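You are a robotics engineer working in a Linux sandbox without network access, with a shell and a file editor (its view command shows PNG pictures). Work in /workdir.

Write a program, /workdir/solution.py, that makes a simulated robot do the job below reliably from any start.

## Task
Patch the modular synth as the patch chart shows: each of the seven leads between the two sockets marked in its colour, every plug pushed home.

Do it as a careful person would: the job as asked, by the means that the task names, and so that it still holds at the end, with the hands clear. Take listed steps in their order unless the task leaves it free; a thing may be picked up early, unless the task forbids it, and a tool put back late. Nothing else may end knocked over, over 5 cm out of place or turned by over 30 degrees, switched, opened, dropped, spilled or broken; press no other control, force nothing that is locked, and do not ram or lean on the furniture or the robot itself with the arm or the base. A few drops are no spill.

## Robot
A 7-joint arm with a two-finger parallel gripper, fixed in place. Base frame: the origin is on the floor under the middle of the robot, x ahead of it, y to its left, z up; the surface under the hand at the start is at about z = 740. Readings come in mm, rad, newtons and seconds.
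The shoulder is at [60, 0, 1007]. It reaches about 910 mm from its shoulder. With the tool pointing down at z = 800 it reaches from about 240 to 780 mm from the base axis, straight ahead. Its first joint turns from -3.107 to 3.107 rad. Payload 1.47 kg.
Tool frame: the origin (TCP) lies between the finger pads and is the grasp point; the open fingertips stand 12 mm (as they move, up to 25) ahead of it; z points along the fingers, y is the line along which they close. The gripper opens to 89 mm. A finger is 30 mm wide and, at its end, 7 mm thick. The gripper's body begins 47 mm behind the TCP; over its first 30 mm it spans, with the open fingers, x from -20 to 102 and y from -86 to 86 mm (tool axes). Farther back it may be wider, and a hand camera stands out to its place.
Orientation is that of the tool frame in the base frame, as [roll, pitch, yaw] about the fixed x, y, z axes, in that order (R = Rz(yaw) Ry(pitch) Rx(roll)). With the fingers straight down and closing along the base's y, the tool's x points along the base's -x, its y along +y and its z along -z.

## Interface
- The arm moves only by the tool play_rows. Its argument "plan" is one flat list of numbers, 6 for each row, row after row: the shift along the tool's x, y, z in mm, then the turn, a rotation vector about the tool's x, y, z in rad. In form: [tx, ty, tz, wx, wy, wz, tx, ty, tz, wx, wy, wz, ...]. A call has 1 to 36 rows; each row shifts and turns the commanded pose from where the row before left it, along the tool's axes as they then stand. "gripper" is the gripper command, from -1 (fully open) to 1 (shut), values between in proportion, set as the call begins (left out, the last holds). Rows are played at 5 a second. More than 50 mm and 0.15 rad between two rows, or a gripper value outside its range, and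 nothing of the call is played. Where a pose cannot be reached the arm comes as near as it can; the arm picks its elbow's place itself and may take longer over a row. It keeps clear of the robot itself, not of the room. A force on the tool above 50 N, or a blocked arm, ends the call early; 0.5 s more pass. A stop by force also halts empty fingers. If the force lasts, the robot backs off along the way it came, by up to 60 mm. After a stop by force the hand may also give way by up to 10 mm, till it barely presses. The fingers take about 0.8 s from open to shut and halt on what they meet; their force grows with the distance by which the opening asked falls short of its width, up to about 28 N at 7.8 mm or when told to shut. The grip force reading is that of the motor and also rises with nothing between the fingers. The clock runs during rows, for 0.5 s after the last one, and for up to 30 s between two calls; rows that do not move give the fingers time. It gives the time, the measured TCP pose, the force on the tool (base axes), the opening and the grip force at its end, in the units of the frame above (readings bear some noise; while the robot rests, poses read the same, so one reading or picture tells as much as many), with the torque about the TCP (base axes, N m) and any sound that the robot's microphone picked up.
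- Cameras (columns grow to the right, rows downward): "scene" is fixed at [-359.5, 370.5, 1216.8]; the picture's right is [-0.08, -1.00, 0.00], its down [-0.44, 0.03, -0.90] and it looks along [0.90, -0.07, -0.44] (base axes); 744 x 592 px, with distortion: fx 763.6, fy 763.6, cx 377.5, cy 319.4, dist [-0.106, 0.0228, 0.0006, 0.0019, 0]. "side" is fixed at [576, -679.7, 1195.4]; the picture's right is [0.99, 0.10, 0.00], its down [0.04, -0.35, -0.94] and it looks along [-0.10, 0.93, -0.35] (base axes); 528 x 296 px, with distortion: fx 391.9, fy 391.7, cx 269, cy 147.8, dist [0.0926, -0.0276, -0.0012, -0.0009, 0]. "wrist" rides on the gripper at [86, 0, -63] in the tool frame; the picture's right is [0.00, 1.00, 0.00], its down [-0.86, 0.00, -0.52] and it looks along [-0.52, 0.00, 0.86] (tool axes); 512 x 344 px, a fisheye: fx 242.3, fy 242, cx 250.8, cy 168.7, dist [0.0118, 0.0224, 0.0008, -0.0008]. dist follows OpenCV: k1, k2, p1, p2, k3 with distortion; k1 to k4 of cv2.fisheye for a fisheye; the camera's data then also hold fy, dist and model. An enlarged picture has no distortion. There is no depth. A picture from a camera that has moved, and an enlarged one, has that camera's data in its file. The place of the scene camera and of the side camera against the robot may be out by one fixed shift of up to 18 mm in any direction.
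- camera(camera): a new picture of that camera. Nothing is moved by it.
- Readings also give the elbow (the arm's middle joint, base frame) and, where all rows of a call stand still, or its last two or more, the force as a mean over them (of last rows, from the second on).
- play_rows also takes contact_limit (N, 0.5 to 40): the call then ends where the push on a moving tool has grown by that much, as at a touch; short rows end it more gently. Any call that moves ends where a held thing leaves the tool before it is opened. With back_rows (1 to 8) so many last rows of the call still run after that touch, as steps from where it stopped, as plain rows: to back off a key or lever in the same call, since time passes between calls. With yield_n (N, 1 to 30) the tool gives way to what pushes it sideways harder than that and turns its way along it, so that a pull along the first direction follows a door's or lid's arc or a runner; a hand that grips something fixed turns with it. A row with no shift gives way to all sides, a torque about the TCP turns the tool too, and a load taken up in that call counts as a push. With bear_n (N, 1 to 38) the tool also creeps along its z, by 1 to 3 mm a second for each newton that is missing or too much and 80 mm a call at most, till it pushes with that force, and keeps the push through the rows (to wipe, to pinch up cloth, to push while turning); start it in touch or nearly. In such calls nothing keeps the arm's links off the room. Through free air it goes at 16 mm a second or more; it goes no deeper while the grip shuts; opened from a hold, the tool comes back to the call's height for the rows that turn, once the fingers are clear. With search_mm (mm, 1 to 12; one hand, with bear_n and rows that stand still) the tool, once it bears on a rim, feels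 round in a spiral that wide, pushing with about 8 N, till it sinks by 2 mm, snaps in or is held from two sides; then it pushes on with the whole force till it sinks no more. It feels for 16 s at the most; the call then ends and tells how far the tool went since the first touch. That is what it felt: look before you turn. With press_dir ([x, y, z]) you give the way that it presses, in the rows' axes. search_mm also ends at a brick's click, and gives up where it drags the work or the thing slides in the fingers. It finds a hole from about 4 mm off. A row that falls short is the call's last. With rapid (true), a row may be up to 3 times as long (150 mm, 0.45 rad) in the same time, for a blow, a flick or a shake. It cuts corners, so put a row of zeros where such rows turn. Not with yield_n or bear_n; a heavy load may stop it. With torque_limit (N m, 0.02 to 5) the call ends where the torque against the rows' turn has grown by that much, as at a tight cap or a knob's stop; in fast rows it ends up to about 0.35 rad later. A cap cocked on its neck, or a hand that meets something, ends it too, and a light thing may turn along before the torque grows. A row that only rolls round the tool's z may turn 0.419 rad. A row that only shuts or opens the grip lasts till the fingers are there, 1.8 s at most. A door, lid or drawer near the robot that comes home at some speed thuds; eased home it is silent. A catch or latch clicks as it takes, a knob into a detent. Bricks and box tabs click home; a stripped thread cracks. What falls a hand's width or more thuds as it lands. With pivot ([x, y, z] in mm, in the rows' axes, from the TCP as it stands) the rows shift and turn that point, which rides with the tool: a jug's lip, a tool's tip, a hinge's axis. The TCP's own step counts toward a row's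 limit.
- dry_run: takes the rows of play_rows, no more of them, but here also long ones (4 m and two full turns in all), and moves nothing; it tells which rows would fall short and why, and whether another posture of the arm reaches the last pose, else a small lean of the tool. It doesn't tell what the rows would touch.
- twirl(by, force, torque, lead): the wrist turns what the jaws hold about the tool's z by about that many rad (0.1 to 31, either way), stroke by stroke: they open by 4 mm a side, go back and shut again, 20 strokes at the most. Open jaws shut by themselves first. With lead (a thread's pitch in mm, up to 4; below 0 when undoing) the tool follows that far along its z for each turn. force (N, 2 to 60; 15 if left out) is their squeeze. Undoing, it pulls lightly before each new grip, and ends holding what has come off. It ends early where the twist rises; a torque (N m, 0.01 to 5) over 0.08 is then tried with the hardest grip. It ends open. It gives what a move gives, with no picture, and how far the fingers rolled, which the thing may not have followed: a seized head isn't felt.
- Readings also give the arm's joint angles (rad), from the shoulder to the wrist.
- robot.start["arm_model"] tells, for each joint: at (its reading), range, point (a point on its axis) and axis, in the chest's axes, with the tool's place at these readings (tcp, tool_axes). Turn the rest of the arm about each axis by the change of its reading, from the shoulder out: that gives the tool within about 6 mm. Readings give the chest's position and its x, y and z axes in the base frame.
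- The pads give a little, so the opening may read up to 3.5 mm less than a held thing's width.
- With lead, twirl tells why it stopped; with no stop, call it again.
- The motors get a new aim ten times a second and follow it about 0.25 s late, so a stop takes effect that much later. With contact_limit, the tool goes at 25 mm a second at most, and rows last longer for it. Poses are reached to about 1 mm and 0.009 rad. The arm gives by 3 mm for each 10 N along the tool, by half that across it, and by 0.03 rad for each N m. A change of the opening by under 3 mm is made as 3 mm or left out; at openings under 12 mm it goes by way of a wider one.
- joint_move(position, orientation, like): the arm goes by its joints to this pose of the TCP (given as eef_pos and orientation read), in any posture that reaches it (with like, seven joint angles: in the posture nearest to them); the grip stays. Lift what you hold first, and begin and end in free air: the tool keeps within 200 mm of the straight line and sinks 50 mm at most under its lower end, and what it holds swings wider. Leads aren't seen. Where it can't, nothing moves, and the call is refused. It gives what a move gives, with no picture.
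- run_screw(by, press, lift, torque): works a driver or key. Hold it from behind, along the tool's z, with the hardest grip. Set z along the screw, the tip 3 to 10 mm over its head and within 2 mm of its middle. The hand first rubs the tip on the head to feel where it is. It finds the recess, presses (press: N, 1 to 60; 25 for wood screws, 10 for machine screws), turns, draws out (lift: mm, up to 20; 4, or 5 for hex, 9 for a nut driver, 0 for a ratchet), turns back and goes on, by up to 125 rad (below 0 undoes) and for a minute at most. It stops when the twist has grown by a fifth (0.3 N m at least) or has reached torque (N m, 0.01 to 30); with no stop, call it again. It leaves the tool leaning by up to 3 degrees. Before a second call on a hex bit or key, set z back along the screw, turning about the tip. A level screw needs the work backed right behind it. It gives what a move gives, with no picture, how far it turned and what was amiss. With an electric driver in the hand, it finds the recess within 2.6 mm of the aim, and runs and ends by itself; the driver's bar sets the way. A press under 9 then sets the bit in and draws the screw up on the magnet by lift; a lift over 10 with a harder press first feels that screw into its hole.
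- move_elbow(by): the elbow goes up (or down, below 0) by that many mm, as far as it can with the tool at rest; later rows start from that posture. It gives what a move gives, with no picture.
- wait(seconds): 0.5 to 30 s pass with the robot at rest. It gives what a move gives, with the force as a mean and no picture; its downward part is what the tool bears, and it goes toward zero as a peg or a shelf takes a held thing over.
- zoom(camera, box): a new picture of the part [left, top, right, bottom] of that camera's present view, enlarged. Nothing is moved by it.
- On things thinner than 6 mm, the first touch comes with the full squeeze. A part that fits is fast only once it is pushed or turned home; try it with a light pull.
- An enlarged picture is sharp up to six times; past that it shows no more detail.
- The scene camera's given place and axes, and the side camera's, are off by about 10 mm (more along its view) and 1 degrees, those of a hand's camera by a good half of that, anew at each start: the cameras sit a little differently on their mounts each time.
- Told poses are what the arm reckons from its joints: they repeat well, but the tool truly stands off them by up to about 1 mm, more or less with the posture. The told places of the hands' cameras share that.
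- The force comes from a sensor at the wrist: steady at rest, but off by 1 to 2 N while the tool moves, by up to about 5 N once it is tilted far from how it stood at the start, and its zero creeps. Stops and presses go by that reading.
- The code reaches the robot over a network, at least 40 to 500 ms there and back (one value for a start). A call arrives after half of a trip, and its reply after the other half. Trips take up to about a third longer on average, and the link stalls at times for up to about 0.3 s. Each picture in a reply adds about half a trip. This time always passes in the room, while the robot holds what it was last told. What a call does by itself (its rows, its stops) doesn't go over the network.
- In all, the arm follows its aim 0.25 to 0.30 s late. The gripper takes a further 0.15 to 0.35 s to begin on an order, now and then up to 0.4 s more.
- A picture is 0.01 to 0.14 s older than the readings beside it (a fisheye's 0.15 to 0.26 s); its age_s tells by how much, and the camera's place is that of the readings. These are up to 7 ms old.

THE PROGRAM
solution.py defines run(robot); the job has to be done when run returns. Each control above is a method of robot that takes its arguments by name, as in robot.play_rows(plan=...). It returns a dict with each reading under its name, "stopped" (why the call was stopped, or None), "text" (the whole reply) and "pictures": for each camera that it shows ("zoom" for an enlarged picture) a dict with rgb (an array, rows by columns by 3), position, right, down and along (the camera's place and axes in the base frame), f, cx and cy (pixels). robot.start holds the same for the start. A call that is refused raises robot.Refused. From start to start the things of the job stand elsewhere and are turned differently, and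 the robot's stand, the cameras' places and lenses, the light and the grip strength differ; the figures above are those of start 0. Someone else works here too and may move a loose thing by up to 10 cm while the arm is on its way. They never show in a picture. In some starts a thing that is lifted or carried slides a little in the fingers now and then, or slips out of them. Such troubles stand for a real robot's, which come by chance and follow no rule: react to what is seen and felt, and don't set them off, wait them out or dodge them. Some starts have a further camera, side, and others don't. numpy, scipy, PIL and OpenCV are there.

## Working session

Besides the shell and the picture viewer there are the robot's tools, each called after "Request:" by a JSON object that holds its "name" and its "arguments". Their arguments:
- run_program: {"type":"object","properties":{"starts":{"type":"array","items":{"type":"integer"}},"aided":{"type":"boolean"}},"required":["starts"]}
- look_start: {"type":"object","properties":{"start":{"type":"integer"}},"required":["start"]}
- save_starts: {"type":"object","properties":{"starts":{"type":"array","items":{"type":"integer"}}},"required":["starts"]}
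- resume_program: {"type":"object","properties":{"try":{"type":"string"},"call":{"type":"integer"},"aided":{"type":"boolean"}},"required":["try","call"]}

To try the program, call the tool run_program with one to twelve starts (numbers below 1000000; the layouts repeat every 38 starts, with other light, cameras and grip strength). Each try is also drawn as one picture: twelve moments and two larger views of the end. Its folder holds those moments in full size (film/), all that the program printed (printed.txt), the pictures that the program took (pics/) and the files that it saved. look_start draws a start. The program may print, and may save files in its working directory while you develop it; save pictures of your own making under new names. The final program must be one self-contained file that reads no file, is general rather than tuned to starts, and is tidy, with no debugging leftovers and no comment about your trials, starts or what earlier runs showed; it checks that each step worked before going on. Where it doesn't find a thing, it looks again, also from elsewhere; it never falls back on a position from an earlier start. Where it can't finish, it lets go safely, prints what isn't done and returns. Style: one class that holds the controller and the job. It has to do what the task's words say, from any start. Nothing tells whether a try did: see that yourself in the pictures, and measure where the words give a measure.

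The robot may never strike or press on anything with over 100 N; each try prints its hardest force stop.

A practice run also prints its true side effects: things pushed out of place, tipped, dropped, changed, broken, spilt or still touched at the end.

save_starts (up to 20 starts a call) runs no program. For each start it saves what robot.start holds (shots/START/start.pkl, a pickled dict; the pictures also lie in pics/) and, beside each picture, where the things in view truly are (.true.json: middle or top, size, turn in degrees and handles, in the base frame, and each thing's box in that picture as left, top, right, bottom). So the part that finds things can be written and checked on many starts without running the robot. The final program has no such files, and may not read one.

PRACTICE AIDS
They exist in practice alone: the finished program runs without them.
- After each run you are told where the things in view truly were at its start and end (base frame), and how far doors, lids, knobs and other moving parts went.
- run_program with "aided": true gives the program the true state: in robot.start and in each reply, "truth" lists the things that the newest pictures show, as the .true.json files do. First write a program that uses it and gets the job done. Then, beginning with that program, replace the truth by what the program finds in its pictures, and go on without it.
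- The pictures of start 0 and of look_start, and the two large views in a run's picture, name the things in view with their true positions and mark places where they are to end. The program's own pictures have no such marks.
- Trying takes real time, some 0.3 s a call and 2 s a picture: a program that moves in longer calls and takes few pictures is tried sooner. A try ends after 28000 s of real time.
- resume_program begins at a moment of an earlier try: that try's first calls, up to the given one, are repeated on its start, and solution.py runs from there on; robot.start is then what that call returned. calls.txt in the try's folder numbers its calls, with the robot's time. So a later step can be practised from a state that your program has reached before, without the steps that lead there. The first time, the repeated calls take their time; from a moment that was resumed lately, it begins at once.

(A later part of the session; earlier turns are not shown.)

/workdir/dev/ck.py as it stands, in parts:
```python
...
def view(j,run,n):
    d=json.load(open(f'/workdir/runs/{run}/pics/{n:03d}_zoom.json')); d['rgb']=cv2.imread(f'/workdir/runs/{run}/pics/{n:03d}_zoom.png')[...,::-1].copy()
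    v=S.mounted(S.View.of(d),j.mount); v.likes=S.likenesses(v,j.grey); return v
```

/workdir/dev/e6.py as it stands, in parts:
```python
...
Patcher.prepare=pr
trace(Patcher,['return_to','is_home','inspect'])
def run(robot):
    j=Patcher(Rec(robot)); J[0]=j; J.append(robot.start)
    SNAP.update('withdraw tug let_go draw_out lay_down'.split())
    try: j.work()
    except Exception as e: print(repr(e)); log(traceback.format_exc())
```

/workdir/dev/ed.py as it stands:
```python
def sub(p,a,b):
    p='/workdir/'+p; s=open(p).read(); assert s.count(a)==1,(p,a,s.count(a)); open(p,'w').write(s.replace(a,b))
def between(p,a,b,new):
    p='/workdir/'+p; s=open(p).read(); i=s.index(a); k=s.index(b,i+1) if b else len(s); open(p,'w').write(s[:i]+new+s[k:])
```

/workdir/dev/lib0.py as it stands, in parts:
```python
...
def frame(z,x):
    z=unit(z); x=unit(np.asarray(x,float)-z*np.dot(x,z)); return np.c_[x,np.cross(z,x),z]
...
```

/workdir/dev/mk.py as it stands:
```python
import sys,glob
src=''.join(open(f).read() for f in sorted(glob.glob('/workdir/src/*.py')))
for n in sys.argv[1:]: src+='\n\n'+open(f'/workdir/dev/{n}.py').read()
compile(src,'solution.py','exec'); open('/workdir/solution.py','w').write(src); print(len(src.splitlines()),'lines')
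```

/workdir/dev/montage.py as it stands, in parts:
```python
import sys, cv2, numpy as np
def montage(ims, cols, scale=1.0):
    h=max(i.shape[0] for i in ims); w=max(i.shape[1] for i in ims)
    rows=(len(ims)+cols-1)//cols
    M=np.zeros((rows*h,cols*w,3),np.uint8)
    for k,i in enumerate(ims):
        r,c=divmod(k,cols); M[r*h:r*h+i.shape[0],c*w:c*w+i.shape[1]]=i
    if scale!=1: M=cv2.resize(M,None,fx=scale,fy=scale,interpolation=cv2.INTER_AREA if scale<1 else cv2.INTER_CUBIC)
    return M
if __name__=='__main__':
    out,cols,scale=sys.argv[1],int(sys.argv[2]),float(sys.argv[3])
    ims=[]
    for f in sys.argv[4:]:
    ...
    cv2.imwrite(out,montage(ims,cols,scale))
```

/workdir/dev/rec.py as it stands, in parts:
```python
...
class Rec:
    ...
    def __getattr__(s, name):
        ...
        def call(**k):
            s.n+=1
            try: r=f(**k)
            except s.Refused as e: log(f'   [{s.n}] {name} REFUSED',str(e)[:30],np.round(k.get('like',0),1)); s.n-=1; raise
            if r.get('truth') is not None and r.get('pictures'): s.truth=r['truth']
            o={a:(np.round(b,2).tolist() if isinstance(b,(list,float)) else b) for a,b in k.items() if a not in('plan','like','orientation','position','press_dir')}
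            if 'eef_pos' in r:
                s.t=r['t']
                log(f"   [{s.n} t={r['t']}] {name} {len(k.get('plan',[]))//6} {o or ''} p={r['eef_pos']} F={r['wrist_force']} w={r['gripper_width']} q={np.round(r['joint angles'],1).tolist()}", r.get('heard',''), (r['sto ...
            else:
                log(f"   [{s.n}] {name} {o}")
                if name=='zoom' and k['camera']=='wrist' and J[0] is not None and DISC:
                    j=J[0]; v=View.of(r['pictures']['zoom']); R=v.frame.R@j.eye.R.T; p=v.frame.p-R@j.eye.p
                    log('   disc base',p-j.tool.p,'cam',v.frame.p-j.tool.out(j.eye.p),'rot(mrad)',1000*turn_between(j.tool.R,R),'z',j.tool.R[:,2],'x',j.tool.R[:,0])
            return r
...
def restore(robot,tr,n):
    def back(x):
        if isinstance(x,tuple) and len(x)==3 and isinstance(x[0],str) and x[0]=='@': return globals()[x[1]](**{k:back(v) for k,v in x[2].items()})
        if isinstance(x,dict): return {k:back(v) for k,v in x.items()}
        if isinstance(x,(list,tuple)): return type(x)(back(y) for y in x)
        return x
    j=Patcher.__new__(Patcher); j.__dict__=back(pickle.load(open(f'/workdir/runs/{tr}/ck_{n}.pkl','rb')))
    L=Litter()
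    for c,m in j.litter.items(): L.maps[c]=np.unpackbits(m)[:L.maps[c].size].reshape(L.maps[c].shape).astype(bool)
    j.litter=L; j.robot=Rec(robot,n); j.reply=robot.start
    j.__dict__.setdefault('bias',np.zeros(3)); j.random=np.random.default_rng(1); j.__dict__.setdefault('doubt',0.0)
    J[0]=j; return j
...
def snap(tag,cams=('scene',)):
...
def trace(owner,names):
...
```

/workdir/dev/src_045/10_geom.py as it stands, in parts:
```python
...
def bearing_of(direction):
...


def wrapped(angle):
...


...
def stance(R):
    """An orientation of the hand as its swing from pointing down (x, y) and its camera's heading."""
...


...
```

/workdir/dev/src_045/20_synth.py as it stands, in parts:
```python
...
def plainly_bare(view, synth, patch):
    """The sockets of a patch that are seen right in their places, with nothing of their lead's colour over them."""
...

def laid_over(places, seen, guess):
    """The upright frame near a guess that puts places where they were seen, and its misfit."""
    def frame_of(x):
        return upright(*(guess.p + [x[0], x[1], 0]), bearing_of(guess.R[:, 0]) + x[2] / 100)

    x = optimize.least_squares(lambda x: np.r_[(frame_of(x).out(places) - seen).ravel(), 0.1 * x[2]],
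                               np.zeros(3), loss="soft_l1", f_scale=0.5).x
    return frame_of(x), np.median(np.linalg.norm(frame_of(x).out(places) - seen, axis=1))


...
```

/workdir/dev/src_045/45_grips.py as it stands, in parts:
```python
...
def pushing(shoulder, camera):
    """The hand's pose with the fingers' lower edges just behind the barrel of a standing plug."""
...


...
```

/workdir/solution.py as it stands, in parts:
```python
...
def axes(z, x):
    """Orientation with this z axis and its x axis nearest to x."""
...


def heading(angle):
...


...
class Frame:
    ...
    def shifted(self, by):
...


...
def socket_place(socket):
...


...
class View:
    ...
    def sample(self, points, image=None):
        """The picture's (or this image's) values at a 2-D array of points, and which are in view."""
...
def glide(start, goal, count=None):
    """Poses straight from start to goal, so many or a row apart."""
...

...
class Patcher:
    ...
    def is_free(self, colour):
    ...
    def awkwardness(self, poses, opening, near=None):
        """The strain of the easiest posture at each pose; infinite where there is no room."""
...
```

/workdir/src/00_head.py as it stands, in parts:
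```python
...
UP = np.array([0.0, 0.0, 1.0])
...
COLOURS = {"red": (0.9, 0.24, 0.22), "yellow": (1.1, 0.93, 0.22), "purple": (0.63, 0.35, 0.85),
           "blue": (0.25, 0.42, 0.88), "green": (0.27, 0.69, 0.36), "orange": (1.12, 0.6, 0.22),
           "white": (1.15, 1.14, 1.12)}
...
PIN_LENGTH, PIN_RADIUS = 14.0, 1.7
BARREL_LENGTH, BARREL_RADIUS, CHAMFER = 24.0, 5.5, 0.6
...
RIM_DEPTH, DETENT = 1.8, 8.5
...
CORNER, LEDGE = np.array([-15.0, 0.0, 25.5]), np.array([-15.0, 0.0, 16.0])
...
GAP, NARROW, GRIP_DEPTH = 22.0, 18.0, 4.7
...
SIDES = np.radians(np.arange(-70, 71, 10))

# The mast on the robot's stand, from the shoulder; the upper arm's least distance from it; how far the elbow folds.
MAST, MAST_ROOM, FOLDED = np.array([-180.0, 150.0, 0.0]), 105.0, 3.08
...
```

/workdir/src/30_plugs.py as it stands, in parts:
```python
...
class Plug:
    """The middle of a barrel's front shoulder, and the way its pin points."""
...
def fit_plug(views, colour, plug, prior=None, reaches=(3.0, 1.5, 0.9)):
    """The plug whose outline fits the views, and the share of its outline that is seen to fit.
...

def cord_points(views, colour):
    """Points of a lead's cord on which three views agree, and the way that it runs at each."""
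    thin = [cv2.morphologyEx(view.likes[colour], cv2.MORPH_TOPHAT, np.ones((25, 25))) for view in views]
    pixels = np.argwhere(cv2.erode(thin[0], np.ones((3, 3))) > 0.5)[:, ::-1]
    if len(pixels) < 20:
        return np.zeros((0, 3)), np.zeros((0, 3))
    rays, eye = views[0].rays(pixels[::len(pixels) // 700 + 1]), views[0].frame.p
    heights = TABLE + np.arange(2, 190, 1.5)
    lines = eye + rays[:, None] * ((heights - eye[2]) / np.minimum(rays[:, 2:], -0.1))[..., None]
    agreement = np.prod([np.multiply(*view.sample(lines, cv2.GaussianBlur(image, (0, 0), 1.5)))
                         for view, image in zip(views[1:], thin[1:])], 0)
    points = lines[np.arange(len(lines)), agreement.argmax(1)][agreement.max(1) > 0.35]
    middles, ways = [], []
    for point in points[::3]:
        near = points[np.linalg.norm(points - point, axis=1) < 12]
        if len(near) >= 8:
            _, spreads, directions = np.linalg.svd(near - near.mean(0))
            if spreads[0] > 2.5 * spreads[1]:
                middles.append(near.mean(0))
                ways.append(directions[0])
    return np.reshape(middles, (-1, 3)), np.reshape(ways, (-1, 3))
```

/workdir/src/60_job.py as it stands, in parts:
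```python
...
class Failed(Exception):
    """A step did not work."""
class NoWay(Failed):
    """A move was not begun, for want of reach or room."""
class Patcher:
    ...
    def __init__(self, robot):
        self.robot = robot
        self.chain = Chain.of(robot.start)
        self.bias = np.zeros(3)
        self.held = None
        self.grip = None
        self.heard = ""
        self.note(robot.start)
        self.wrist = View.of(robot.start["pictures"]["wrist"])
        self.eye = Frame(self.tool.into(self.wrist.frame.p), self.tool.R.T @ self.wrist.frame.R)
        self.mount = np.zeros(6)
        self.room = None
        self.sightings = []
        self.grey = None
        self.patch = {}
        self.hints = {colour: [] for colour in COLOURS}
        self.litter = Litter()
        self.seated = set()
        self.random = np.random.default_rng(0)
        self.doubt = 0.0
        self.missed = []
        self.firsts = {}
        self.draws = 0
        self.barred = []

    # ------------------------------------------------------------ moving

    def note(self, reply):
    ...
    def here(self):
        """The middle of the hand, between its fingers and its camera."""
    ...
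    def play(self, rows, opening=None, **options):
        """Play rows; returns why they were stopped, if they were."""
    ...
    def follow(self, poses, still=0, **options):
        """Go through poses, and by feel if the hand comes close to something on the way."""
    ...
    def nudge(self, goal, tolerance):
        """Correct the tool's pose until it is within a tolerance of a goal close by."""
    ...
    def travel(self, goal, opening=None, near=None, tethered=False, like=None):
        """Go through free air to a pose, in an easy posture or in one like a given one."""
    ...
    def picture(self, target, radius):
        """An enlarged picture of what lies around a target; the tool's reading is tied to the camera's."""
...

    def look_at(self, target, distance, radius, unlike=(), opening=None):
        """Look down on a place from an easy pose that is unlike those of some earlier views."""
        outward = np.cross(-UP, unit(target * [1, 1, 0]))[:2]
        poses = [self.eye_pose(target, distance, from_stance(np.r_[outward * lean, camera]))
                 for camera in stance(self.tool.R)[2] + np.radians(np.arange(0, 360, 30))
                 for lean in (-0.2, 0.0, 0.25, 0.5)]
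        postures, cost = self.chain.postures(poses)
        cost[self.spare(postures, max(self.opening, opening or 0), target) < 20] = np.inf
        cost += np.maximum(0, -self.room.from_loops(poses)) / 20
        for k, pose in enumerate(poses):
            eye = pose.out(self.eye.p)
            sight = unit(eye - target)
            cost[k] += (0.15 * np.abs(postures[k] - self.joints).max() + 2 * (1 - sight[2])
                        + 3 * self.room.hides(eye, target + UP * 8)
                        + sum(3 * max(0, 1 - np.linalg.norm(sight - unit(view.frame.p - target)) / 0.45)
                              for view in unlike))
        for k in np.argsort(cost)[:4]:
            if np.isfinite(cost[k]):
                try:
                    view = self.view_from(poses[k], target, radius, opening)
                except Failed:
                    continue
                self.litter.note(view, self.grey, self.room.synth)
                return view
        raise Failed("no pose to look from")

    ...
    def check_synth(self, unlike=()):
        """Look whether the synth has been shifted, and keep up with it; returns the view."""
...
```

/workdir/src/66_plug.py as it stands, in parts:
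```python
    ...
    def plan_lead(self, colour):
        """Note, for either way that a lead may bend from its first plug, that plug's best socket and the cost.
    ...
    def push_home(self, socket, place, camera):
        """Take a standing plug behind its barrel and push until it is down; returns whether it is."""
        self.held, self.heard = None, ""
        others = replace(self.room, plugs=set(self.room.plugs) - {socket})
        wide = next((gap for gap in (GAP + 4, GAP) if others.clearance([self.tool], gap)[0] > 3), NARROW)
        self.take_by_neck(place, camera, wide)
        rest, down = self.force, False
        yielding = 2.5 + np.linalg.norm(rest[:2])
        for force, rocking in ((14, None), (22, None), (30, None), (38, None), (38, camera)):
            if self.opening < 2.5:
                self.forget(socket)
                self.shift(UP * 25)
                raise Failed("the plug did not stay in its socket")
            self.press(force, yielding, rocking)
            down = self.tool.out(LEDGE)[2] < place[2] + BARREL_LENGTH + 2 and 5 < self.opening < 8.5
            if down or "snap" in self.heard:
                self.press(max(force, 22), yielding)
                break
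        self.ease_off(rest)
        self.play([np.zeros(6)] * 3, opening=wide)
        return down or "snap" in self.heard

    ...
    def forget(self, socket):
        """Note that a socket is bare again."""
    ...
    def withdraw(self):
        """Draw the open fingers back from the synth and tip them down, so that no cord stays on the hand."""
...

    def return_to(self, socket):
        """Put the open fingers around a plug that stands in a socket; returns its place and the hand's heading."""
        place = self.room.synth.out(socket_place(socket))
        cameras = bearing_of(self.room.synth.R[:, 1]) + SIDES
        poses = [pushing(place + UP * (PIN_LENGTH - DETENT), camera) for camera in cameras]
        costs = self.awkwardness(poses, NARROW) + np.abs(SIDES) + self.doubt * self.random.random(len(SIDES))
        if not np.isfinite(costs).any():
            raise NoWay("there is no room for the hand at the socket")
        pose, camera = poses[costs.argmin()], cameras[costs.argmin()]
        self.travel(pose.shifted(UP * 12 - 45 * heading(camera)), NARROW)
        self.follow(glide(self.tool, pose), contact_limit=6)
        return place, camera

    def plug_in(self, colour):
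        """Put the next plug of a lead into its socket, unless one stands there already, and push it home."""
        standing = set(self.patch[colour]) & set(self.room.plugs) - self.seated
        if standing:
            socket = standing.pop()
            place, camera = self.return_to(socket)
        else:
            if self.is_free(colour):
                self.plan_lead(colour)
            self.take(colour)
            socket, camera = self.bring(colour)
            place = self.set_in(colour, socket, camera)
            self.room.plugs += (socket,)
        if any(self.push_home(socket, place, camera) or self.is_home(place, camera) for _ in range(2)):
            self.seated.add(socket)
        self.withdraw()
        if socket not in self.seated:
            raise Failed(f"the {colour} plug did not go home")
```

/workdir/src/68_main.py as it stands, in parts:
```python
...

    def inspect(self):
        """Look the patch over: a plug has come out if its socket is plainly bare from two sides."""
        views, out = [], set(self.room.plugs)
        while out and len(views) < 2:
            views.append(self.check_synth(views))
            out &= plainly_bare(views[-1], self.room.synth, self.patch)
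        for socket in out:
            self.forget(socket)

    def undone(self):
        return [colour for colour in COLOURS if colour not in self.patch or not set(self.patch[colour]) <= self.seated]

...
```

View /tmp/m111.png

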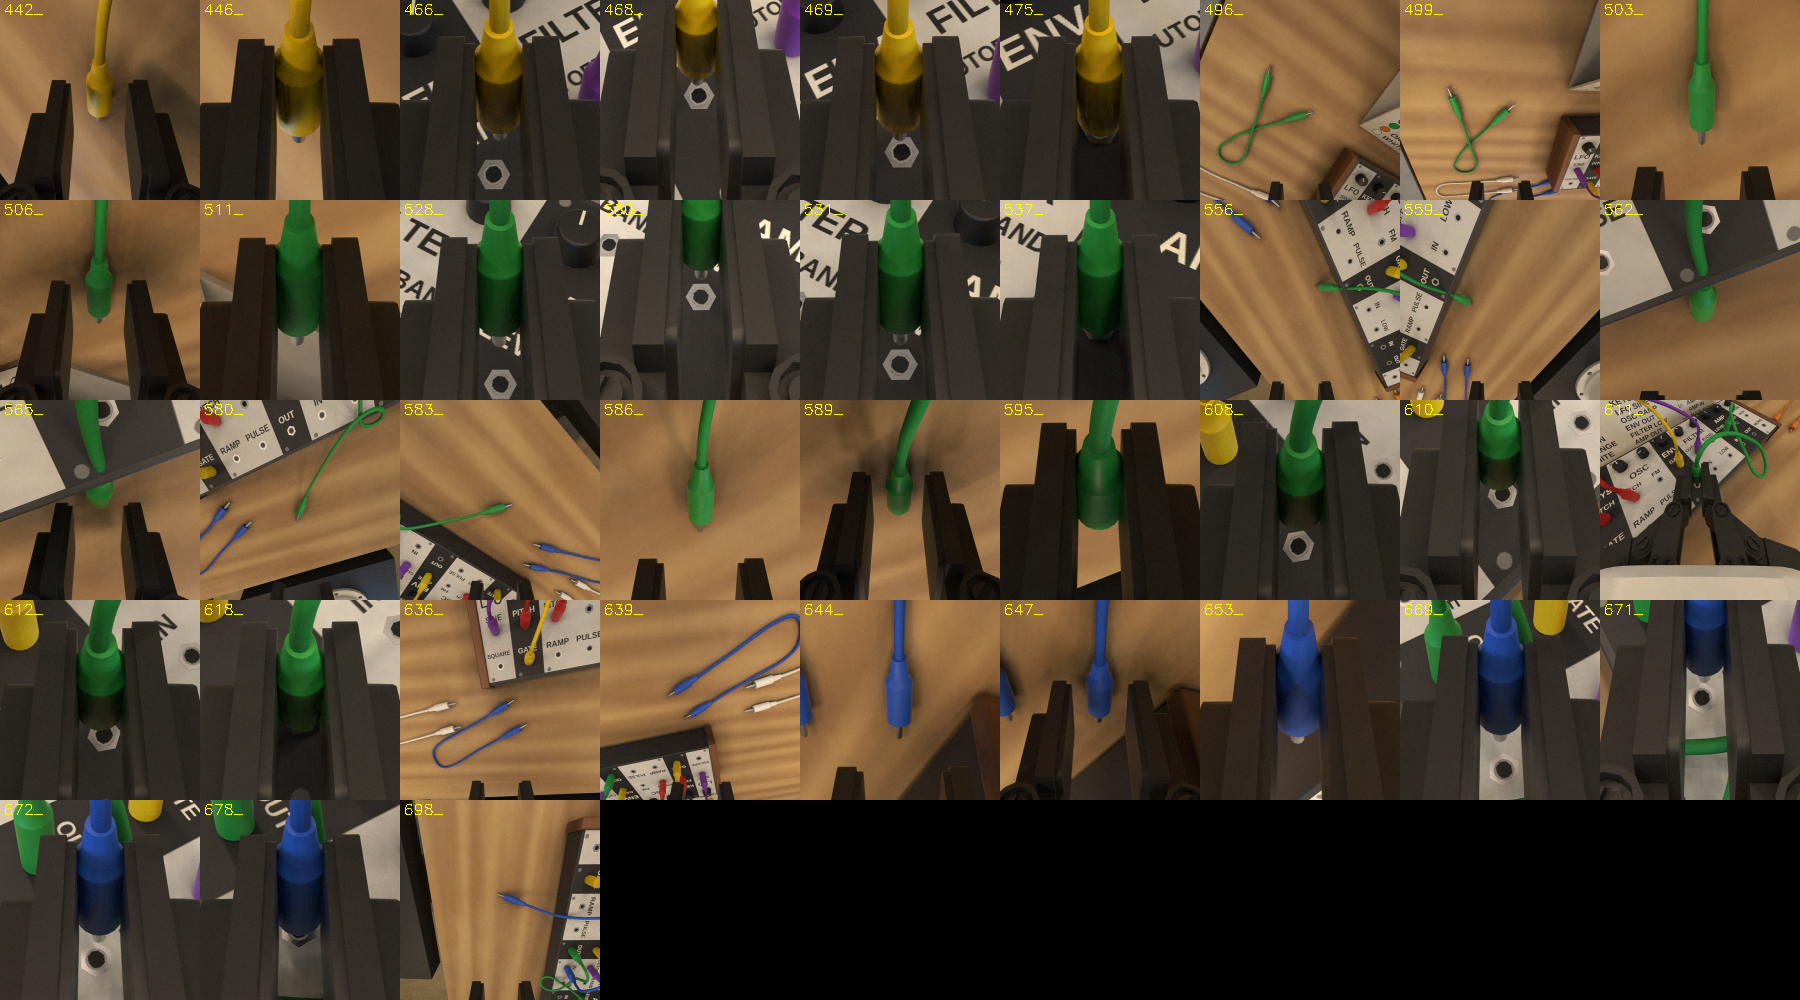

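```bash
cd /workdir && for r in runs/045_start*; do echo "$r $(grep -n -m1 REFUSED $r/log.txt | cut -c1-30) | $(grep '^CK' $r/log.txt | tr '\n' ' ')"; done; cat dev/e15.py; grep -h -A8 "> is_home" runs/04[345]*/log.txt | grep -e "< is_home" | sort | uniq -c; ls shots | tr '\n' ' '
```

```text
runs/045_start23 1311:   [670] joint_move REFUS | CK 34 prepared CK 167 red CK 271 purple CK 374 yellow CK 484 green CK 613 blue CK 716 orange CK 821 white 
runs/045_start38 468:   [243] joint_move REFUSE | CK 34 prepared CK 138 red CK 268 purple CK 373 yellow CK 482 green CK 589 blue CK 690 orange CK 798 white 
runs/045_start39  | CK 34 prepared CK 138 red CK 269 purple CK 380 yellow CK 524 green CK 631 blue CK 740 orange CK 857 white 
runs/045_start41 851:   [438] joint_move REFUSE | CK 34 prepared CK 140 red CK 252 purple CK 357 yellow CK 464 green CK 571 blue CK 675 orange CK 795 white 
runs/045_start42 332:   [171] joint_move REFUSE | CK 34 prepared CK 138 red CK 252 purple CK 360 yellow CK 468 green CK 575 blue CK 681 orange CK 782 white 
runs/045_start44 122:   [63] joint_move REFUSED | CK 35 prepared CK 142 red CK 276 purple CK 381 yellow CK 495 green CK 600 blue CK 705 orange CK 812 white 
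runs/045_start46 536:   [273] joint_move REFUSE | CK 34 prepared CK 137 red CK 243 purple CK 350 yellow CK 463 green CK 568 blue CK 696 orange CK 820 white 
runs/045_start47 328:   [168] joint_move REFUSE | CK 34 prepared CK 135 red CK 243 purple CK 404 yellow CK 511 green CK 620 blue CK 724 orange CK 836 white 
runs/045_start48 1053:   [542] joint_move REFUS | CK 34 prepared CK 139 red CK 247 purple CK 359 yellow CK 464 green CK 571 blue CK 683 orange CK 786 white 
runs/045_start50 8:   [4] joint_move REFUSED it | CK 47 prepared CK 156 red CK 259 purple CK 371 yellow CK 481 green CK 582 blue CK 681 orange CK 784 white 
runs/045_start52 432:   [226] joint_move REFUSE | CK 34 prepared CK 138 red CK 301 purple CK 411 yellow CK 521 green CK 624 blue CK 726 orange CK 863 white 
runs/045_start59 1285:   [655] joint_move REFUS | CK 34 prepared CK 139 red CK 248 purple CK 353 yellow CK 462 green CK 623 blue CK 731 orange CK 835 white 
def run(robot):
    j=here(robot,'038_start5',539,592,5); j.chain=Chain.of(J[1]); j.room.plugs+=((0,7),); j.hints['orange']=[np.array([323.,-173,753])]
    try:
        found=j.locate('orange'); plug,grip=j.draw_near(j.best_grips(found))
        def both(tag):
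            near(tag,plug.middle,80); v=j.picture(plug.middle,42); cv2.imwrite(f'w_{j.robot.n:04d}_{tag}.jpg',v.rgb[...,::-1])
            pass
            log('fit',fmt(fit_plug([v],'orange',plug,near_to(plug, v.frame.p, 1.0, 0.04), (5.0, 2.5, 1.2))))
        j.play([np.zeros(6)]); both('before')
        pose,down=grip.on(plug),grip.down(plug)
        j.nudge(pose.shifted(-16*down),1.5); both('16')
        j.nudge(pose.shifted(-6*down),1.5); both('6')
        j.feel(down,6,step=1.2); both('0')
        j.play([np.zeros(6)]*2,opening=0); both('closed')
    except Exception as e: print(repr(e)); log(traceback.format_exc())
      2 < is_home False
      1 < is_home True
0 1 10 11 12 13 14 15 16 17 18 19 2 20 21 22 23 24 25 26 27 3 4 5 6 7 8 9 
```

```bash
cd /workdir && cat > dev/e16.py <<'EOF'
def run(robot):
    j=here(robot,'045_start48',464,464,10)
    def green():
        r=j.robot.camera(camera='wrist')
        return [(t['centre'],t.get('yaw')) for t in r['truth'] if t['name'].startswith('green')]
    try:
        log('green',green()); snap('start')
        socket=(0,4); place,camera=j.return_to(socket)
        ahead=bearing_of(j.room.synth.R[:,1])
        for stroke,(h,a,b) in enumerate([(0,-0.5,0.5),(-10,-0.5,0.5),(-10,-0.5,0.5),(-10,-0.5,0.5),(-10,-0.5,0.5),(-10,-0.5,0.5)]):
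            j.play([np.zeros(6)]*3,opening=GAP)
            now=stance(j.tool.R)[2]; now=ahead+wrapped(now-ahead)
            j.follow([pushing(place+UP*h,c) for c in np.linspace(now,ahead+a,12)[1:]])
            j.nudge(pushing(place+UP*h,ahead+a),0.8)
            j.play([np.zeros(6)]*2,opening=0)
            log('torque0',j.reply['ft_torque'])
            for part in np.array_split(np.linspace(ahead+a,ahead+b,11)[1:],2):
                j.follow([pushing(place+UP*h,c) for c in part],1)
                log('torque',j.reply['ft_torque'],'stance',stance(j.tool.R)[2]-ahead)
            j.play([np.zeros(6)]*3,opening=GAP)
            log('green',stroke,green()); snap(f's{stroke}')
        j.withdraw(); j.check_synth(); snap('end'); log('green',green())
    except Exception as e: print(repr(e)); log(traceback.format_exc())
EOF
python3 dev/mk.py rec e16
```

```text
2266 lines
```

Request:
{"name": "resume_program", "arguments": {"try": "045_start48", "call": 464, "aided": true}}

```text
start 48: the program ran to its end; ended at 743 s after 72 calls; force stops 0; side effects: none; picture: runs/049_start48/film.png
truly, at the start (base frame, mm): red patch lead middle [210.0, 701.0, 744.0]; red patch plug middle [220.0, 606.0, 745.0], turned -160.0 degrees; red patch plug middle [246.0, 609.0, 745.0], turned -168.0 degrees; yellow patch lead middle [505.0, 98.0, 742.0]; yellow patch plug middle [440.0, 174.0, 745.0], turned -150.0 degrees; yellow patch plug middle [479.0, 194.0, 745.0], turned -149.0 degrees; purple patch lead middle [732.0, 222.0, 742.0]; purple patch plug middle [640.0, 261.0, 745.0], turned -123.0 degrees; purple patch plug middle [666.0, 297.0, 745.0], turned -123.0 degrees; blue patch lead middle [114.0, 393.0, 742.0]; blue patch plug middle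 [195.0, 336.0, 745.0], turned -109.0 degrees; blue patch plug middle [212.0, 376.0, 745.0], turned -111.0 degrees; green patch lead middle [259.0, 730.0, 744.0]; green patch plug middle [323.0, 653.0, 745.0], turned -127.0 degrees; green patch plug middle [348.0, 688.0, 745.0], turned -140.0 degrees; orange patch lead middle [643.0, 104.0, 742.0]
truly, at the end (base frame, mm): red patch lead middle [409.0, 533.0, 884.0]; red patch plug middle [379.0, 510.0, 803.0], turned -175.0 degrees; red patch plug middle [404.0, 485.0, 803.0], turned -110.0 degrees; yellow patch lead middle [424.0, 488.0, 883.0]; yellow patch plug middle [453.0, 436.0, 803.0], turned 47.0 degrees; yellow patch plug middle [351.0, 482.0, 803.0], turned 17.0 degrees; purple patch lead middle [432.0, 490.0, 884.0]; purple patch plug middle [478.0, 411.0, 803.0], turned 76.0 degrees; purple patch plug middle [354.0, 535.0, 803.0], turned 4.0 degrees; blue patch lead middle [114.0, 393.0, 742.0]; blue patch plug middle [195.0, 336.0, 745.0], turned -109.0 degrees; blue patch plug middle [212.0, 376.0, 745.0], turned -111.0 degrees; green patch lead middle [475.0, 352.0, 872.0]; green patch plug middle [426.0, 408.0, 803.0], turned 119.0 degrees; green patch plug middle [528.0, 362.0, 803.0], turned -90.0 degrees; orange patch lead middle [643.0, 104.0, 742.0]
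```

```bash
cd /workdir && cp dev/final_047.py solution.py; R=$(ls -d runs/049*); grep -v -e "zoom {" -e "camera {" $R/log.txt | sed -e 's/ q=\[[^]]*\]//' | cut -c1-170 | head -90; python3 dev/montage.py /tmp/m112.png 4 0.7 $R/d_*.jpg
```

```text
   [465 t=646.7] wait 0 {'seconds': 0.5} p=[444.8, 277.6, 877.8] F=[0.4, -0.3, 0.6] w=26.0   
green [([491.0, 402.0, 892.0], None), ([426.0, 408.0, 803.0], -165.0), ([527.0, 362.0, 803.0], -90.0)]
   [468 t=649.0] joint_move 0  p=[397.0, 350.9, 860.5] F=[1.1, -0.8, 0.7] w=26.0   
   [469 t=650.1] joint_move 0  p=[386.0, 367.6, 856.8] F=[0.4, -0.4, 0.4] w=26.0   
   [470 t=651.9] play_rows 4 {'gripper': 0.6} p=[385.9, 367.8, 856.5] F=[0.5, -0.4, 0.5] w=18.0   
   [471 t=654.4] play_rows 2 {'contact_limit': 6} p=[418.3, 400.7, 844.6] F=[0.5, -0.6, 0.4] w=18.0   
   [472 t=655.6] play_rows 3 {'gripper': 0.51} p=[418.3, 400.7, 844.6] F=[0.5, -0.2, 0.5] w=21.9   
   [473 t=658.5] play_rows 11  p=[415.0, 404.5, 838.9] F=[0.4, -0.4, 0.6] w=21.9   
   [474 t=659.7] play_rows 3  p=[413.8, 405.7, 839.8] F=[0.6, -0.3, 0.5] w=21.9   
   [475 t=660.9] play_rows 3  p=[414.8, 404.9, 838.6] F=[0.4, -0.3, 0.3] w=21.9   
   [476 t=662.5] play_rows 2 {'gripper': 1.0} p=[414.8, 405.0, 838.7] F=[0.7, -0.1, 0.4] w=6.5   
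torque0 [-0.01, 0.04, 0.08]
   [477 t=664.4] play_rows 6  p=[418.2, 400.1, 839.2] F=[0.4, 0.6, 1.1] w=6.5   
torque [0.01, 0.03, 0.11] stance -0.006709328436216744
   [478 t=666.2] play_rows 6  p=[422.4, 397.6, 839.6] F=[-0.3, -0.3, 3.6] w=6.5   
torque [-0.07, 0.03, 0.07] stance 0.5118304679539244
   [479 t=668.1] play_rows 3 {'gripper': 0.51} p=[422.3, 397.4, 838.6] F=[0.2, -0.1, 0.8] w=21.9   
green 0 [([490.0, 413.0, 889.0], None), ([426.0, 408.0, 803.0], -109.0), ([528.0, 362.0, 803.0], -90.0)]
   [482 t=669.5] play_rows 3  p=[422.3, 397.4, 838.5] F=[0.1, -0.2, 0.8] w=21.9   
   [483 t=672.4] play_rows 11  p=[414.6, 405.2, 828.9] F=[0.8, -0.4, 0.4] w=21.9   
   [484 t=673.6] play_rows 3  p=[415.4, 405.2, 828.9] F=[0.4, -0.4, 0.6] w=21.9   
   [485 t=675.3] play_rows 2 {'gripper': 1.0} p=[415.4, 405.4, 829.0] F=[0.6, 0.2, 0.5] w=10.4   
torque0 [0.0, 0.04, 0.08]
   [486 t=677.1] play_rows 6  p=[417.5, 400.6, 829.8] F=[0.8, 2.3, 0.8] w=10.0   
torque [0.02, 0.09, 0.12] stance -4.910169747285309e-05
   [487 t=678.9] play_rows 6  p=[422.6, 397.6, 829.8] F=[0.0, 2.5, 2.8] w=10.0   
torque [0.0, 0.02, 0.03] stance 0.499339204354894
   [488 t=680.5] play_rows 3 {'gripper': 0.51} p=[422.5, 396.8, 828.6] F=[-0.2, -0.4, 0.9] w=21.9   
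green 1 [([483.0, 412.0, 890.0], None), ([426.0, 408.0, 803.0], -62.0), ([528.0, 362.0, 803.0], -90.0)]
   [491 t=682.3] play_rows 3  p=[422.5, 396.8, 828.5] F=[0.0, -0.1, 0.8] w=21.9   
   [492 t=685.1] play_rows 11  p=[415.1, 404.2, 829.2] F=[0.4, -0.4, 0.5] w=21.9   
   [493 t=686.4] play_rows 3  p=[414.8, 405.5, 829.1] F=[0.6, -0.2, 0.5] w=21.9   
   [494 t=687.8] play_rows 2 {'gripper': 1.0} p=[414.8, 405.5, 829.2] F=[0.6, -0.1, 0.6] w=10.9   
torque0 [-0.02, 0.08, 0.07]
   [495 t=689.6] play_rows 6  p=[418.1, 400.6, 829.3] F=[0.9, 1.7, 3.1] w=10.0   
torque [0.05, 0.02, 0.11] stance -0.0025417729126945288
   [496 t=691.5] play_rows 6  p=[422.2, 397.6, 829.2] F=[0.3, 1.8, 4.0] w=10.0   
torque [-0.15, 0.05, 0.03] stance 0.4978891596370142
   [497 t=693.1] play_rows 3 {'gripper': 0.51} p=[423.2, 396.5, 828.5] F=[0.1, -0.3, 0.7] w=21.9   
green 2 [([476.0, 402.0, 894.0], None), ([426.0, 408.0, 803.0], -17.0), ([528.0, 362.0, 803.0], -90.0)]
   [500 t=694.6] play_rows 3  p=[423.2, 396.5, 828.4] F=[0.1, -0.1, 0.8] w=21.9   
   [501 t=697.4] play_rows 11  p=[413.5, 405.2, 829.2] F=[0.6, -0.5, 0.5] w=21.9   
   [502 t=698.7] play_rows 3  p=[415.0, 405.5, 829.0] F=[0.5, -0.5, 0.3] w=21.9   
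   [503 t=700.3] play_rows 2 {'gripper': 1.0} p=[415.0, 405.5, 829.0] F=[0.7, -0.2, 0.2] w=10.4   
torque0 [0.01, 0.03, 0.09]
   [504 t=702.1] play_rows 6  p=[417.8, 400.6, 829.5] F=[0.7, 1.4, 0.6] w=10.0   
torque [0.03, 0.04, 0.12] stance 0.0017581913676134597
   [505 t=704.0] play_rows 6  p=[422.4, 397.5, 829.4] F=[-1.8, 2.0, 3.0] w=10.0   
torque [-0.02, 0.11, 0.07] stance 0.5000914309749839
   [506 t=705.8] play_rows 3 {'gripper': 0.51} p=[423.4, 396.4, 828.4] F=[0.1, -0.1, 1.0] w=21.9   
green 3 [([471.0, 377.0, 895.0], None), ([426.0, 408.0, 803.0], 28.0), ([528.0, 362.0, 803.0], -90.0)]
   [509 t=707.3] play_rows 3  p=[423.4, 396.4, 828.3] F=[0.1, -0.1, 0.7] w=21.9   
   [510 t=710.1] play_rows 11  p=[414.3, 404.1, 829.6] F=[0.5, -0.6, 0.5] w=21.9   
   [511 t=711.3] play_rows 3  p=[414.8, 405.7, 828.9] F=[0.5, -0.5, 0.3] w=21.9   
   [512 t=712.8] play_rows 2 {'gripper': 1.0} p=[414.9, 405.7, 829.0] F=[0.4, -0.4, 0.6] w=10.4   
torque0 [0.0, 0.05, 0.09]
   [513 t=714.6] play_rows 6  p=[417.9, 400.9, 829.3] F=[1.3, 2.0, 0.6] w=10.0   
torque [0.03, 0.02, 0.09] stance 0.001782471567917887
   [514 t=716.4] play_rows 6  p=[422.2, 397.4, 829.4] F=[0.1, 1.9, 3.6] w=10.0   
torque [-0.07, -0.01, 0.02] stance 0.4988979444873912
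   [515 t=718.1] play_rows 3 {'gripper': 0.51} p=[423.0, 396.4, 828.2] F=[0.0, -0.3, 0.9] w=21.9   
green 4 [([473.0, 356.0, 883.0], None), ([426.0, 408.0, 803.0], 74.0), ([528.0, 362.0, 803.0], -90.0)]
   [518 t=719.5] play_rows 3  p=[423.0, 396.4, 828.1] F=[0.0, -0.1, 0.9] w=21.9   
   [519 t=722.4] play_rows 11  p=[414.4, 404.3, 829.3] F=[0.6, -0.4, 0.4] w=21.9   
   [520 t=723.6] play_rows 3  p=[415.4, 405.4, 829.3] F=[0.4, -0.4, 0.5] w=21.9   
   [521 t=725.2] play_rows 2 {'gripper': 1.0} p=[415.5, 405.4, 829.3] F=[0.9, -0.4, 0.5] w=10.4   
torque0 [0.01, 0.06, 0.11]
   [522 t=727.1] play_rows 6  p=[417.8, 401.0, 829.5] F=[0.7, 2.0, 0.6] w=10.0   
torque [0.02, 0.03, 0.08] stance -0.002345578280288696
   [523 t=728.9] play_rows 6  p=[422.6, 397.7, 829.6] F=[0.2, 2.2, 3.1] w=10.0   
torque [-0.02, 0.01, 0.05] stance 0.49779611300115667
   [524 t=730.5] play_rows 3 {'gripper': 0.51} p=[422.7, 396.8, 828.8] F=[0.1, -0.2, 0.7] w=21.6   
green 5 [([475.0, 352.0, 872.0], None), ([426.0, 408.0, 803.0], 119.0), ([528.0, 362.0, 803.0], -90.0)]
> withdraw
   [527 t=731.6] play_rows 1  p=[411.0, 358.0, 840.2] F=[0.3, -0.4, 0.6] w=21.9   
   [528 t=733.4] joint_move 0  p=[396.8, 306.2, 864.4] F=[0.5, -0.7, 0.4] w=21.9   
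   [529 t=734.4] joint_move 0  p=[392.8, 295.2, 870.3] F=[0.0, -0.4, 0.6] w=21.9   
> check_synth
   [530 t=737.1] joint_move 0  p=[393.9, 294.7, 1020.3] F=[0.3, 0.0, 0.4] w=21.9   
   [531 t=739.4] joint_move 0  p=[405.5, 347.7, 1020.4] F=[0.4, -0.7, 0.5] w=21.9   
   [532 t=740.8] joint_move 0  p=[412.4, 375.0, 1009.7] F=[0.1, -0.4, 0.6] w=21.9   
   [533 t=741.7] play_rows 1  p=[412.5, 374.7, 1009.7] F=[0.3, -0.4, 0.3] w=21.9   
< check_synth V
green [([475.0, 352.0, 872.0], None), ([426.0, 408.0, 803.0], 119.0), ([528.0, 362.0, 803.0], -90.0)]
```

View /tmp/m112.png

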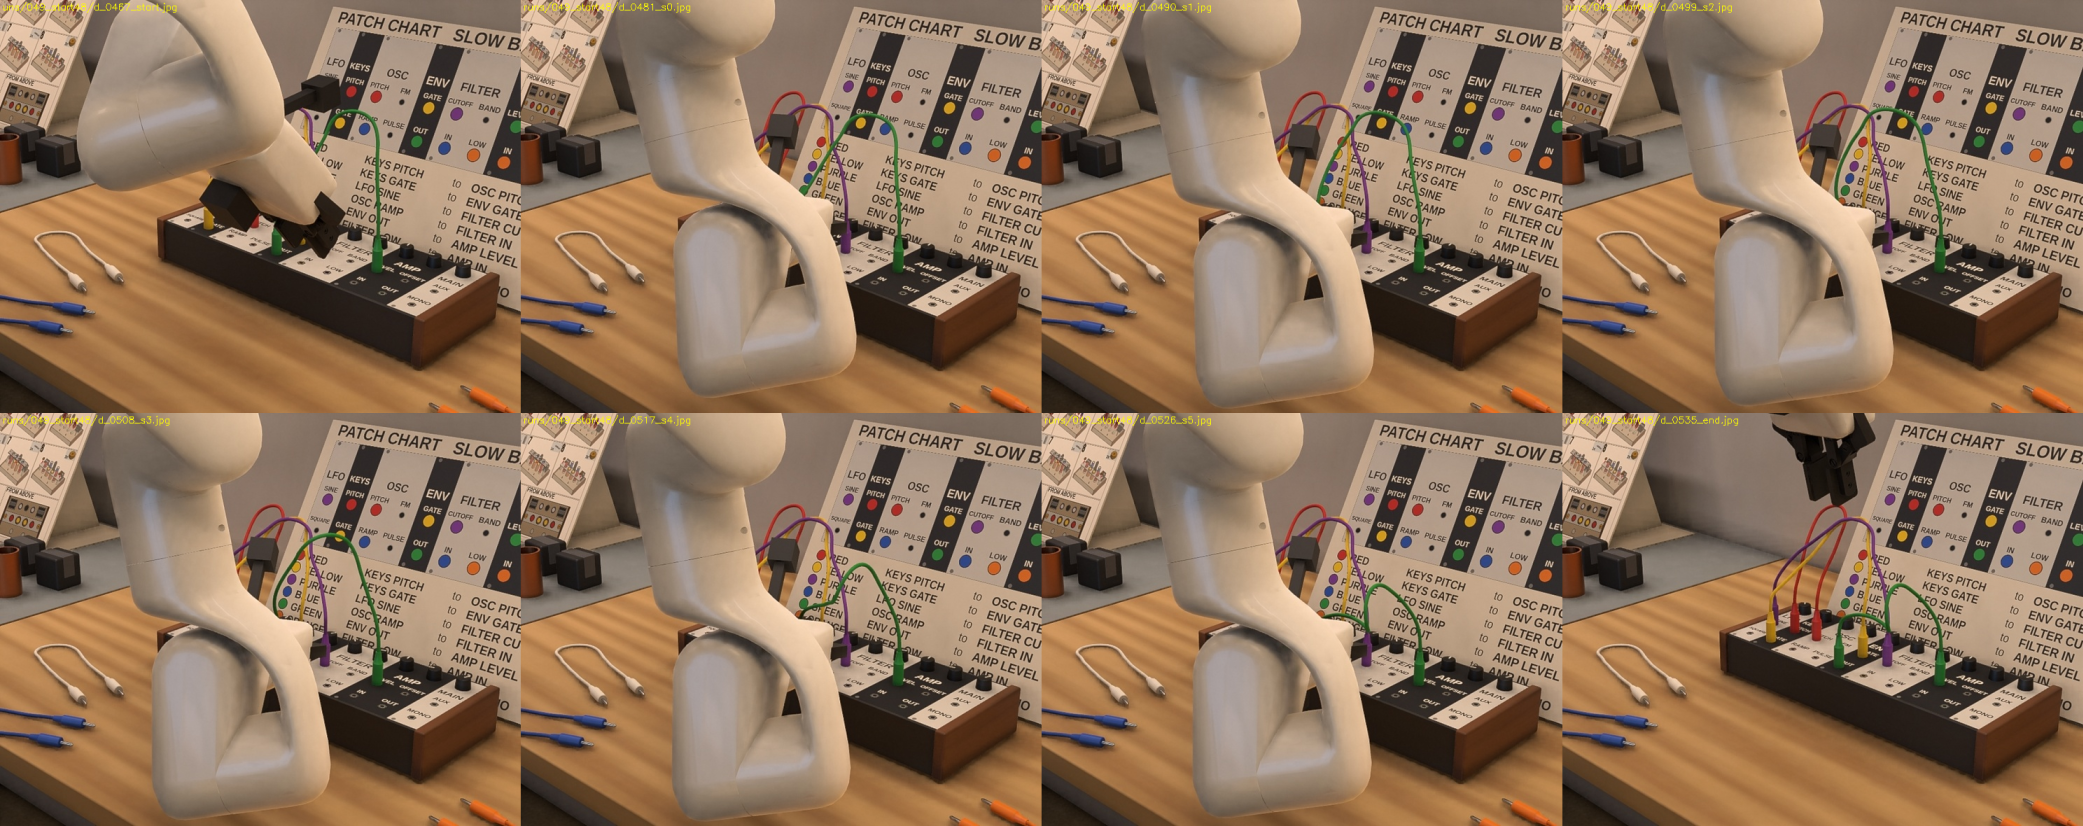

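```bash
cd /workdir && cmp solution.py dev/final_047.py && cp -r src dev/src_047 && cat > /tmp/e.py <<'EOF'
import sys
sys.path.insert(0,'/workdir/dev')
from ed import *
sub('src/00_head.py','''# The mast on the robot's stand''','''# The turns that are tried, one after another, on a plug whose cord lies across a socket.
TURNS = (1.8, -3.6, 5.4, -7.2)

# The mast on the robot's stand''')
sub('src/20_synth.py','''def laid_over(''','''def lies_across(views, colour, place):
    """Whether all views show a lead's cord at the same spot, low over a socket's place."""
    x, y, z = np.meshgrid(np.arange(-4, 4.1), np.arange(-4, 4.1), np.arange(0, 12.1))
    points = place + np.stack([x, y, z], -1)[np.hypot(x, y) <= 4][None]
    return np.min([np.multiply(*view.sample(points, view.likes[colour])) for view in views], 0).max() > 0.6


def laid_over(''')
sub('src/30_plugs.py','''def cord_points(''','''def standing_height(view, colour, place):
    """How far over a socket's place its plug's shoulder is, as seen from aslant; nan if it is not seen well."""
    toward = axes(UP, view.frame.p - place)
    plug, share = fit_plug([view], colour, Plug(place + 3 * UP, -UP),
                           lambda plug: np.r_[((plug.p - place) @ toward)[:2] / [0.1, 1.0], (plug.a + UP) / 0.004])
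    return plug.p[2] - place[2] if share > 0.7 else np.nan


def cord_points(''')
J='src/60_job.py'
sub(J,'''        self.barred = []

    # ---''','''        self.barred = []
        self.turns = {colour: list(TURNS) for colour in COLOURS}

    # ---''')
sub(J,'''unlike=(), opening=None):
        """Look down on a place from an easy pose that is unlike those of some earlier views."""''',
'''unlike=(), opening=None, slant=0.0):
        """Look down on a place, at least so far aslant, from an easy pose unlike those of some earlier views."""''')
sub(J,'''                              for view in unlike))
''','''                              for view in unlike) + (np.inf if sight[2] > np.cos(slant) else 0))
''')
P='src/66_plug.py'
sub(P,"down = self.tool.out(LEDGE)[2] < place[2] + BARREL_LENGTH + 2 and","down = self.tool.out(LEDGE)[2] < place[2] + BARREL_LENGTH - 0.5 and")
between(P,'    def return_to(self, socket):','    def plug_in','''    def return_to(self, socket, sides=SIDES):
        """Put the open fingers around a plug that stands in a socket; returns its place and the hand's heading."""
        place = self.room.synth.out(socket_place(socket))
        cameras = bearing_of(self.room.synth.R[:, 1]) + sides
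        poses = [pushing(place + UP * (PIN_LENGTH - DETENT), camera) for camera in cameras]
        costs = self.awkwardness(poses, NARROW) + np.abs(sides) + self.doubt * self.random.random(len(sides))
        for k in np.argsort(costs)[:min(4, np.isfinite(costs).sum())]:
            with suppress(NoWay):
                self.travel(poses[k].shifted(UP * 12 - 45 * heading(cameras[k])), NARROW)
                self.follow(glide(self.tool, poses[k]), contact_limit=6)
                return place, cameras[k]
        raise NoWay("there is no way to the socket")

    def swing_range(self, socket):
        """The widest run of turns to the side, in small steps, that the hand has room for around a seated plug."""
        synth, sides = self.room.synth, np.arange(-0.7, 0.71, 0.1)
        poses = [pushing(synth.out(socket_place(socket)), bearing_of(synth.R[:, 1]) + side) for side in sides]
        runs, count = ndimage.label(self.awkwardness(poses, NARROW) < 3)
        return max((sides[runs == run + 1] for run in range(count)), key=len, default=[])[:11]

    def turn_plug(self, colour, angle):
        """Turn one of a lead's seated plugs in its socket, stroke by stroke."""
        sides, socket = max(((self.swing_range(socket), socket) for socket in set(self.patch[colour]) & self.seated),
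                            key=lambda pair: len(pair[0]))
        if len(sides) < 3:
            raise NoWay(f"there is no room to turn the {colour} plug")
        place, camera = self.return_to(socket, sides)
        first, last = bearing_of(self.room.synth.R[:, 1]) + sides[[0, -1] if angle > 0 else [-1, 0]]
        for _ in range(round(angle / (last - first))):
            for goal, opening in ((first, 0), (last, NARROW)):
                if self.follow([pushing(place, each) for each in np.linspace(camera, goal, 12)], 2, yield_n=6):
                    raise Failed(f"the {colour} plug could not be turned")
                self.play([np.zeros(6)] * 3, opening=opening)
                camera = goal
        self.withdraw()

    def cord_across(self, colour):
        """Another lead whose cord is seen, from three sides, to lie across a bare socket of this one; or None."""
        others = [other for other in self.patch
                  if other not in (colour, "white") and self.turns[other] and set(self.patch[other]) & self.seated]
        views, suspects = [], list(product(others, set(self.patch[colour]) - set(self.room.plugs)))
        while suspects and len(views) < 3:
            views.append(self.check_synth(views))
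            suspects = [(other, socket) for other, socket in suspects
                        if lies_across(views, other, self.room.synth.out(socket_place(socket)))]
        return suspects[0][0] if suspects else None

    def clear_sockets(self, colour):
        """Get other cords off a lead's sockets, where they would be pinched: a cord swings as its plug is turned."""
        with suppress(NoWay):
            while other := self.cord_across(colour):
                self.turn_plug(other, self.turns[other].pop(0))

''')
sub(P,'''        else:
            if self.is_free(colour):
                self.plan_lead(colour)''','''        else:
            self.clear_sockets(colour)
            if self.is_free(colour):
                self.plan_lead(colour)''')
M='src/68_main.py'
between(M,'    def inspect(self):','    def undone','''    def come_out(self):
        """The sockets that should hold a plug, but are plainly bare from two sides."""
        views, out = [], set(self.room.plugs)
        while out and len(views) < 2:
            views.append(self.check_synth(views))
            out &= plainly_bare(views[-1], self.room.synth, self.patch)
        return out

    def standing_proud(self):
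        """The sockets whose plugs should be home, but stand higher than the rest from two sides."""
        synth, views, proud = self.room.synth, [], set(self.seated)
        while proud and len(views) < 2:
            views.append(self.look_at(synth.p, 330, 220, views, slant=0.65))
            heights = {}
            for colour, sockets in self.patch.items():
                for socket in self.seated.intersection(sockets):
                    place = synth.out(socket_place(socket))
                    heights[socket] = standing_height(self.picture(place + UP * 18, 40), colour, place)
            level = np.median([height for height in heights.values() if np.isfinite(height)] or [0])
            proud = {socket for socket in proud if heights[socket] > level + 2.2}
        return proud

    def inspect(self):
        """Look the patch over, and note which plugs need seeing to again."""
        for socket in self.come_out():
            self.forget(socket)
        self.seated -= self.standing_proud()

''')
sub('dev/e6.py',"trace(Patcher,['return_to','is_home','inspect'])","trace(Patcher,['return_to','is_home','inspect','cord_across','turn_plug','swing_range','standing_proud'])\ntrace(None,['standing_height'])")
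sub('dev/e6.py',"'withdraw tug let_go draw_out lay_down'","'tug let_go draw_out turn_plug'")
sub('dev/rec.py',"j.__dict__.setdefault('doubt',0.0)","j.__dict__.setdefault('doubt',0.0); j.__dict__.setdefault('turns',{c:list(TURNS) for c in COLOURS})")
sub('dev/rec.py',"str(e)[:30]","str(e)[:160]")
EOF
python3 /tmp/e.py && python3 dev/mk.py rec e6
```

```text
2338 lines
```

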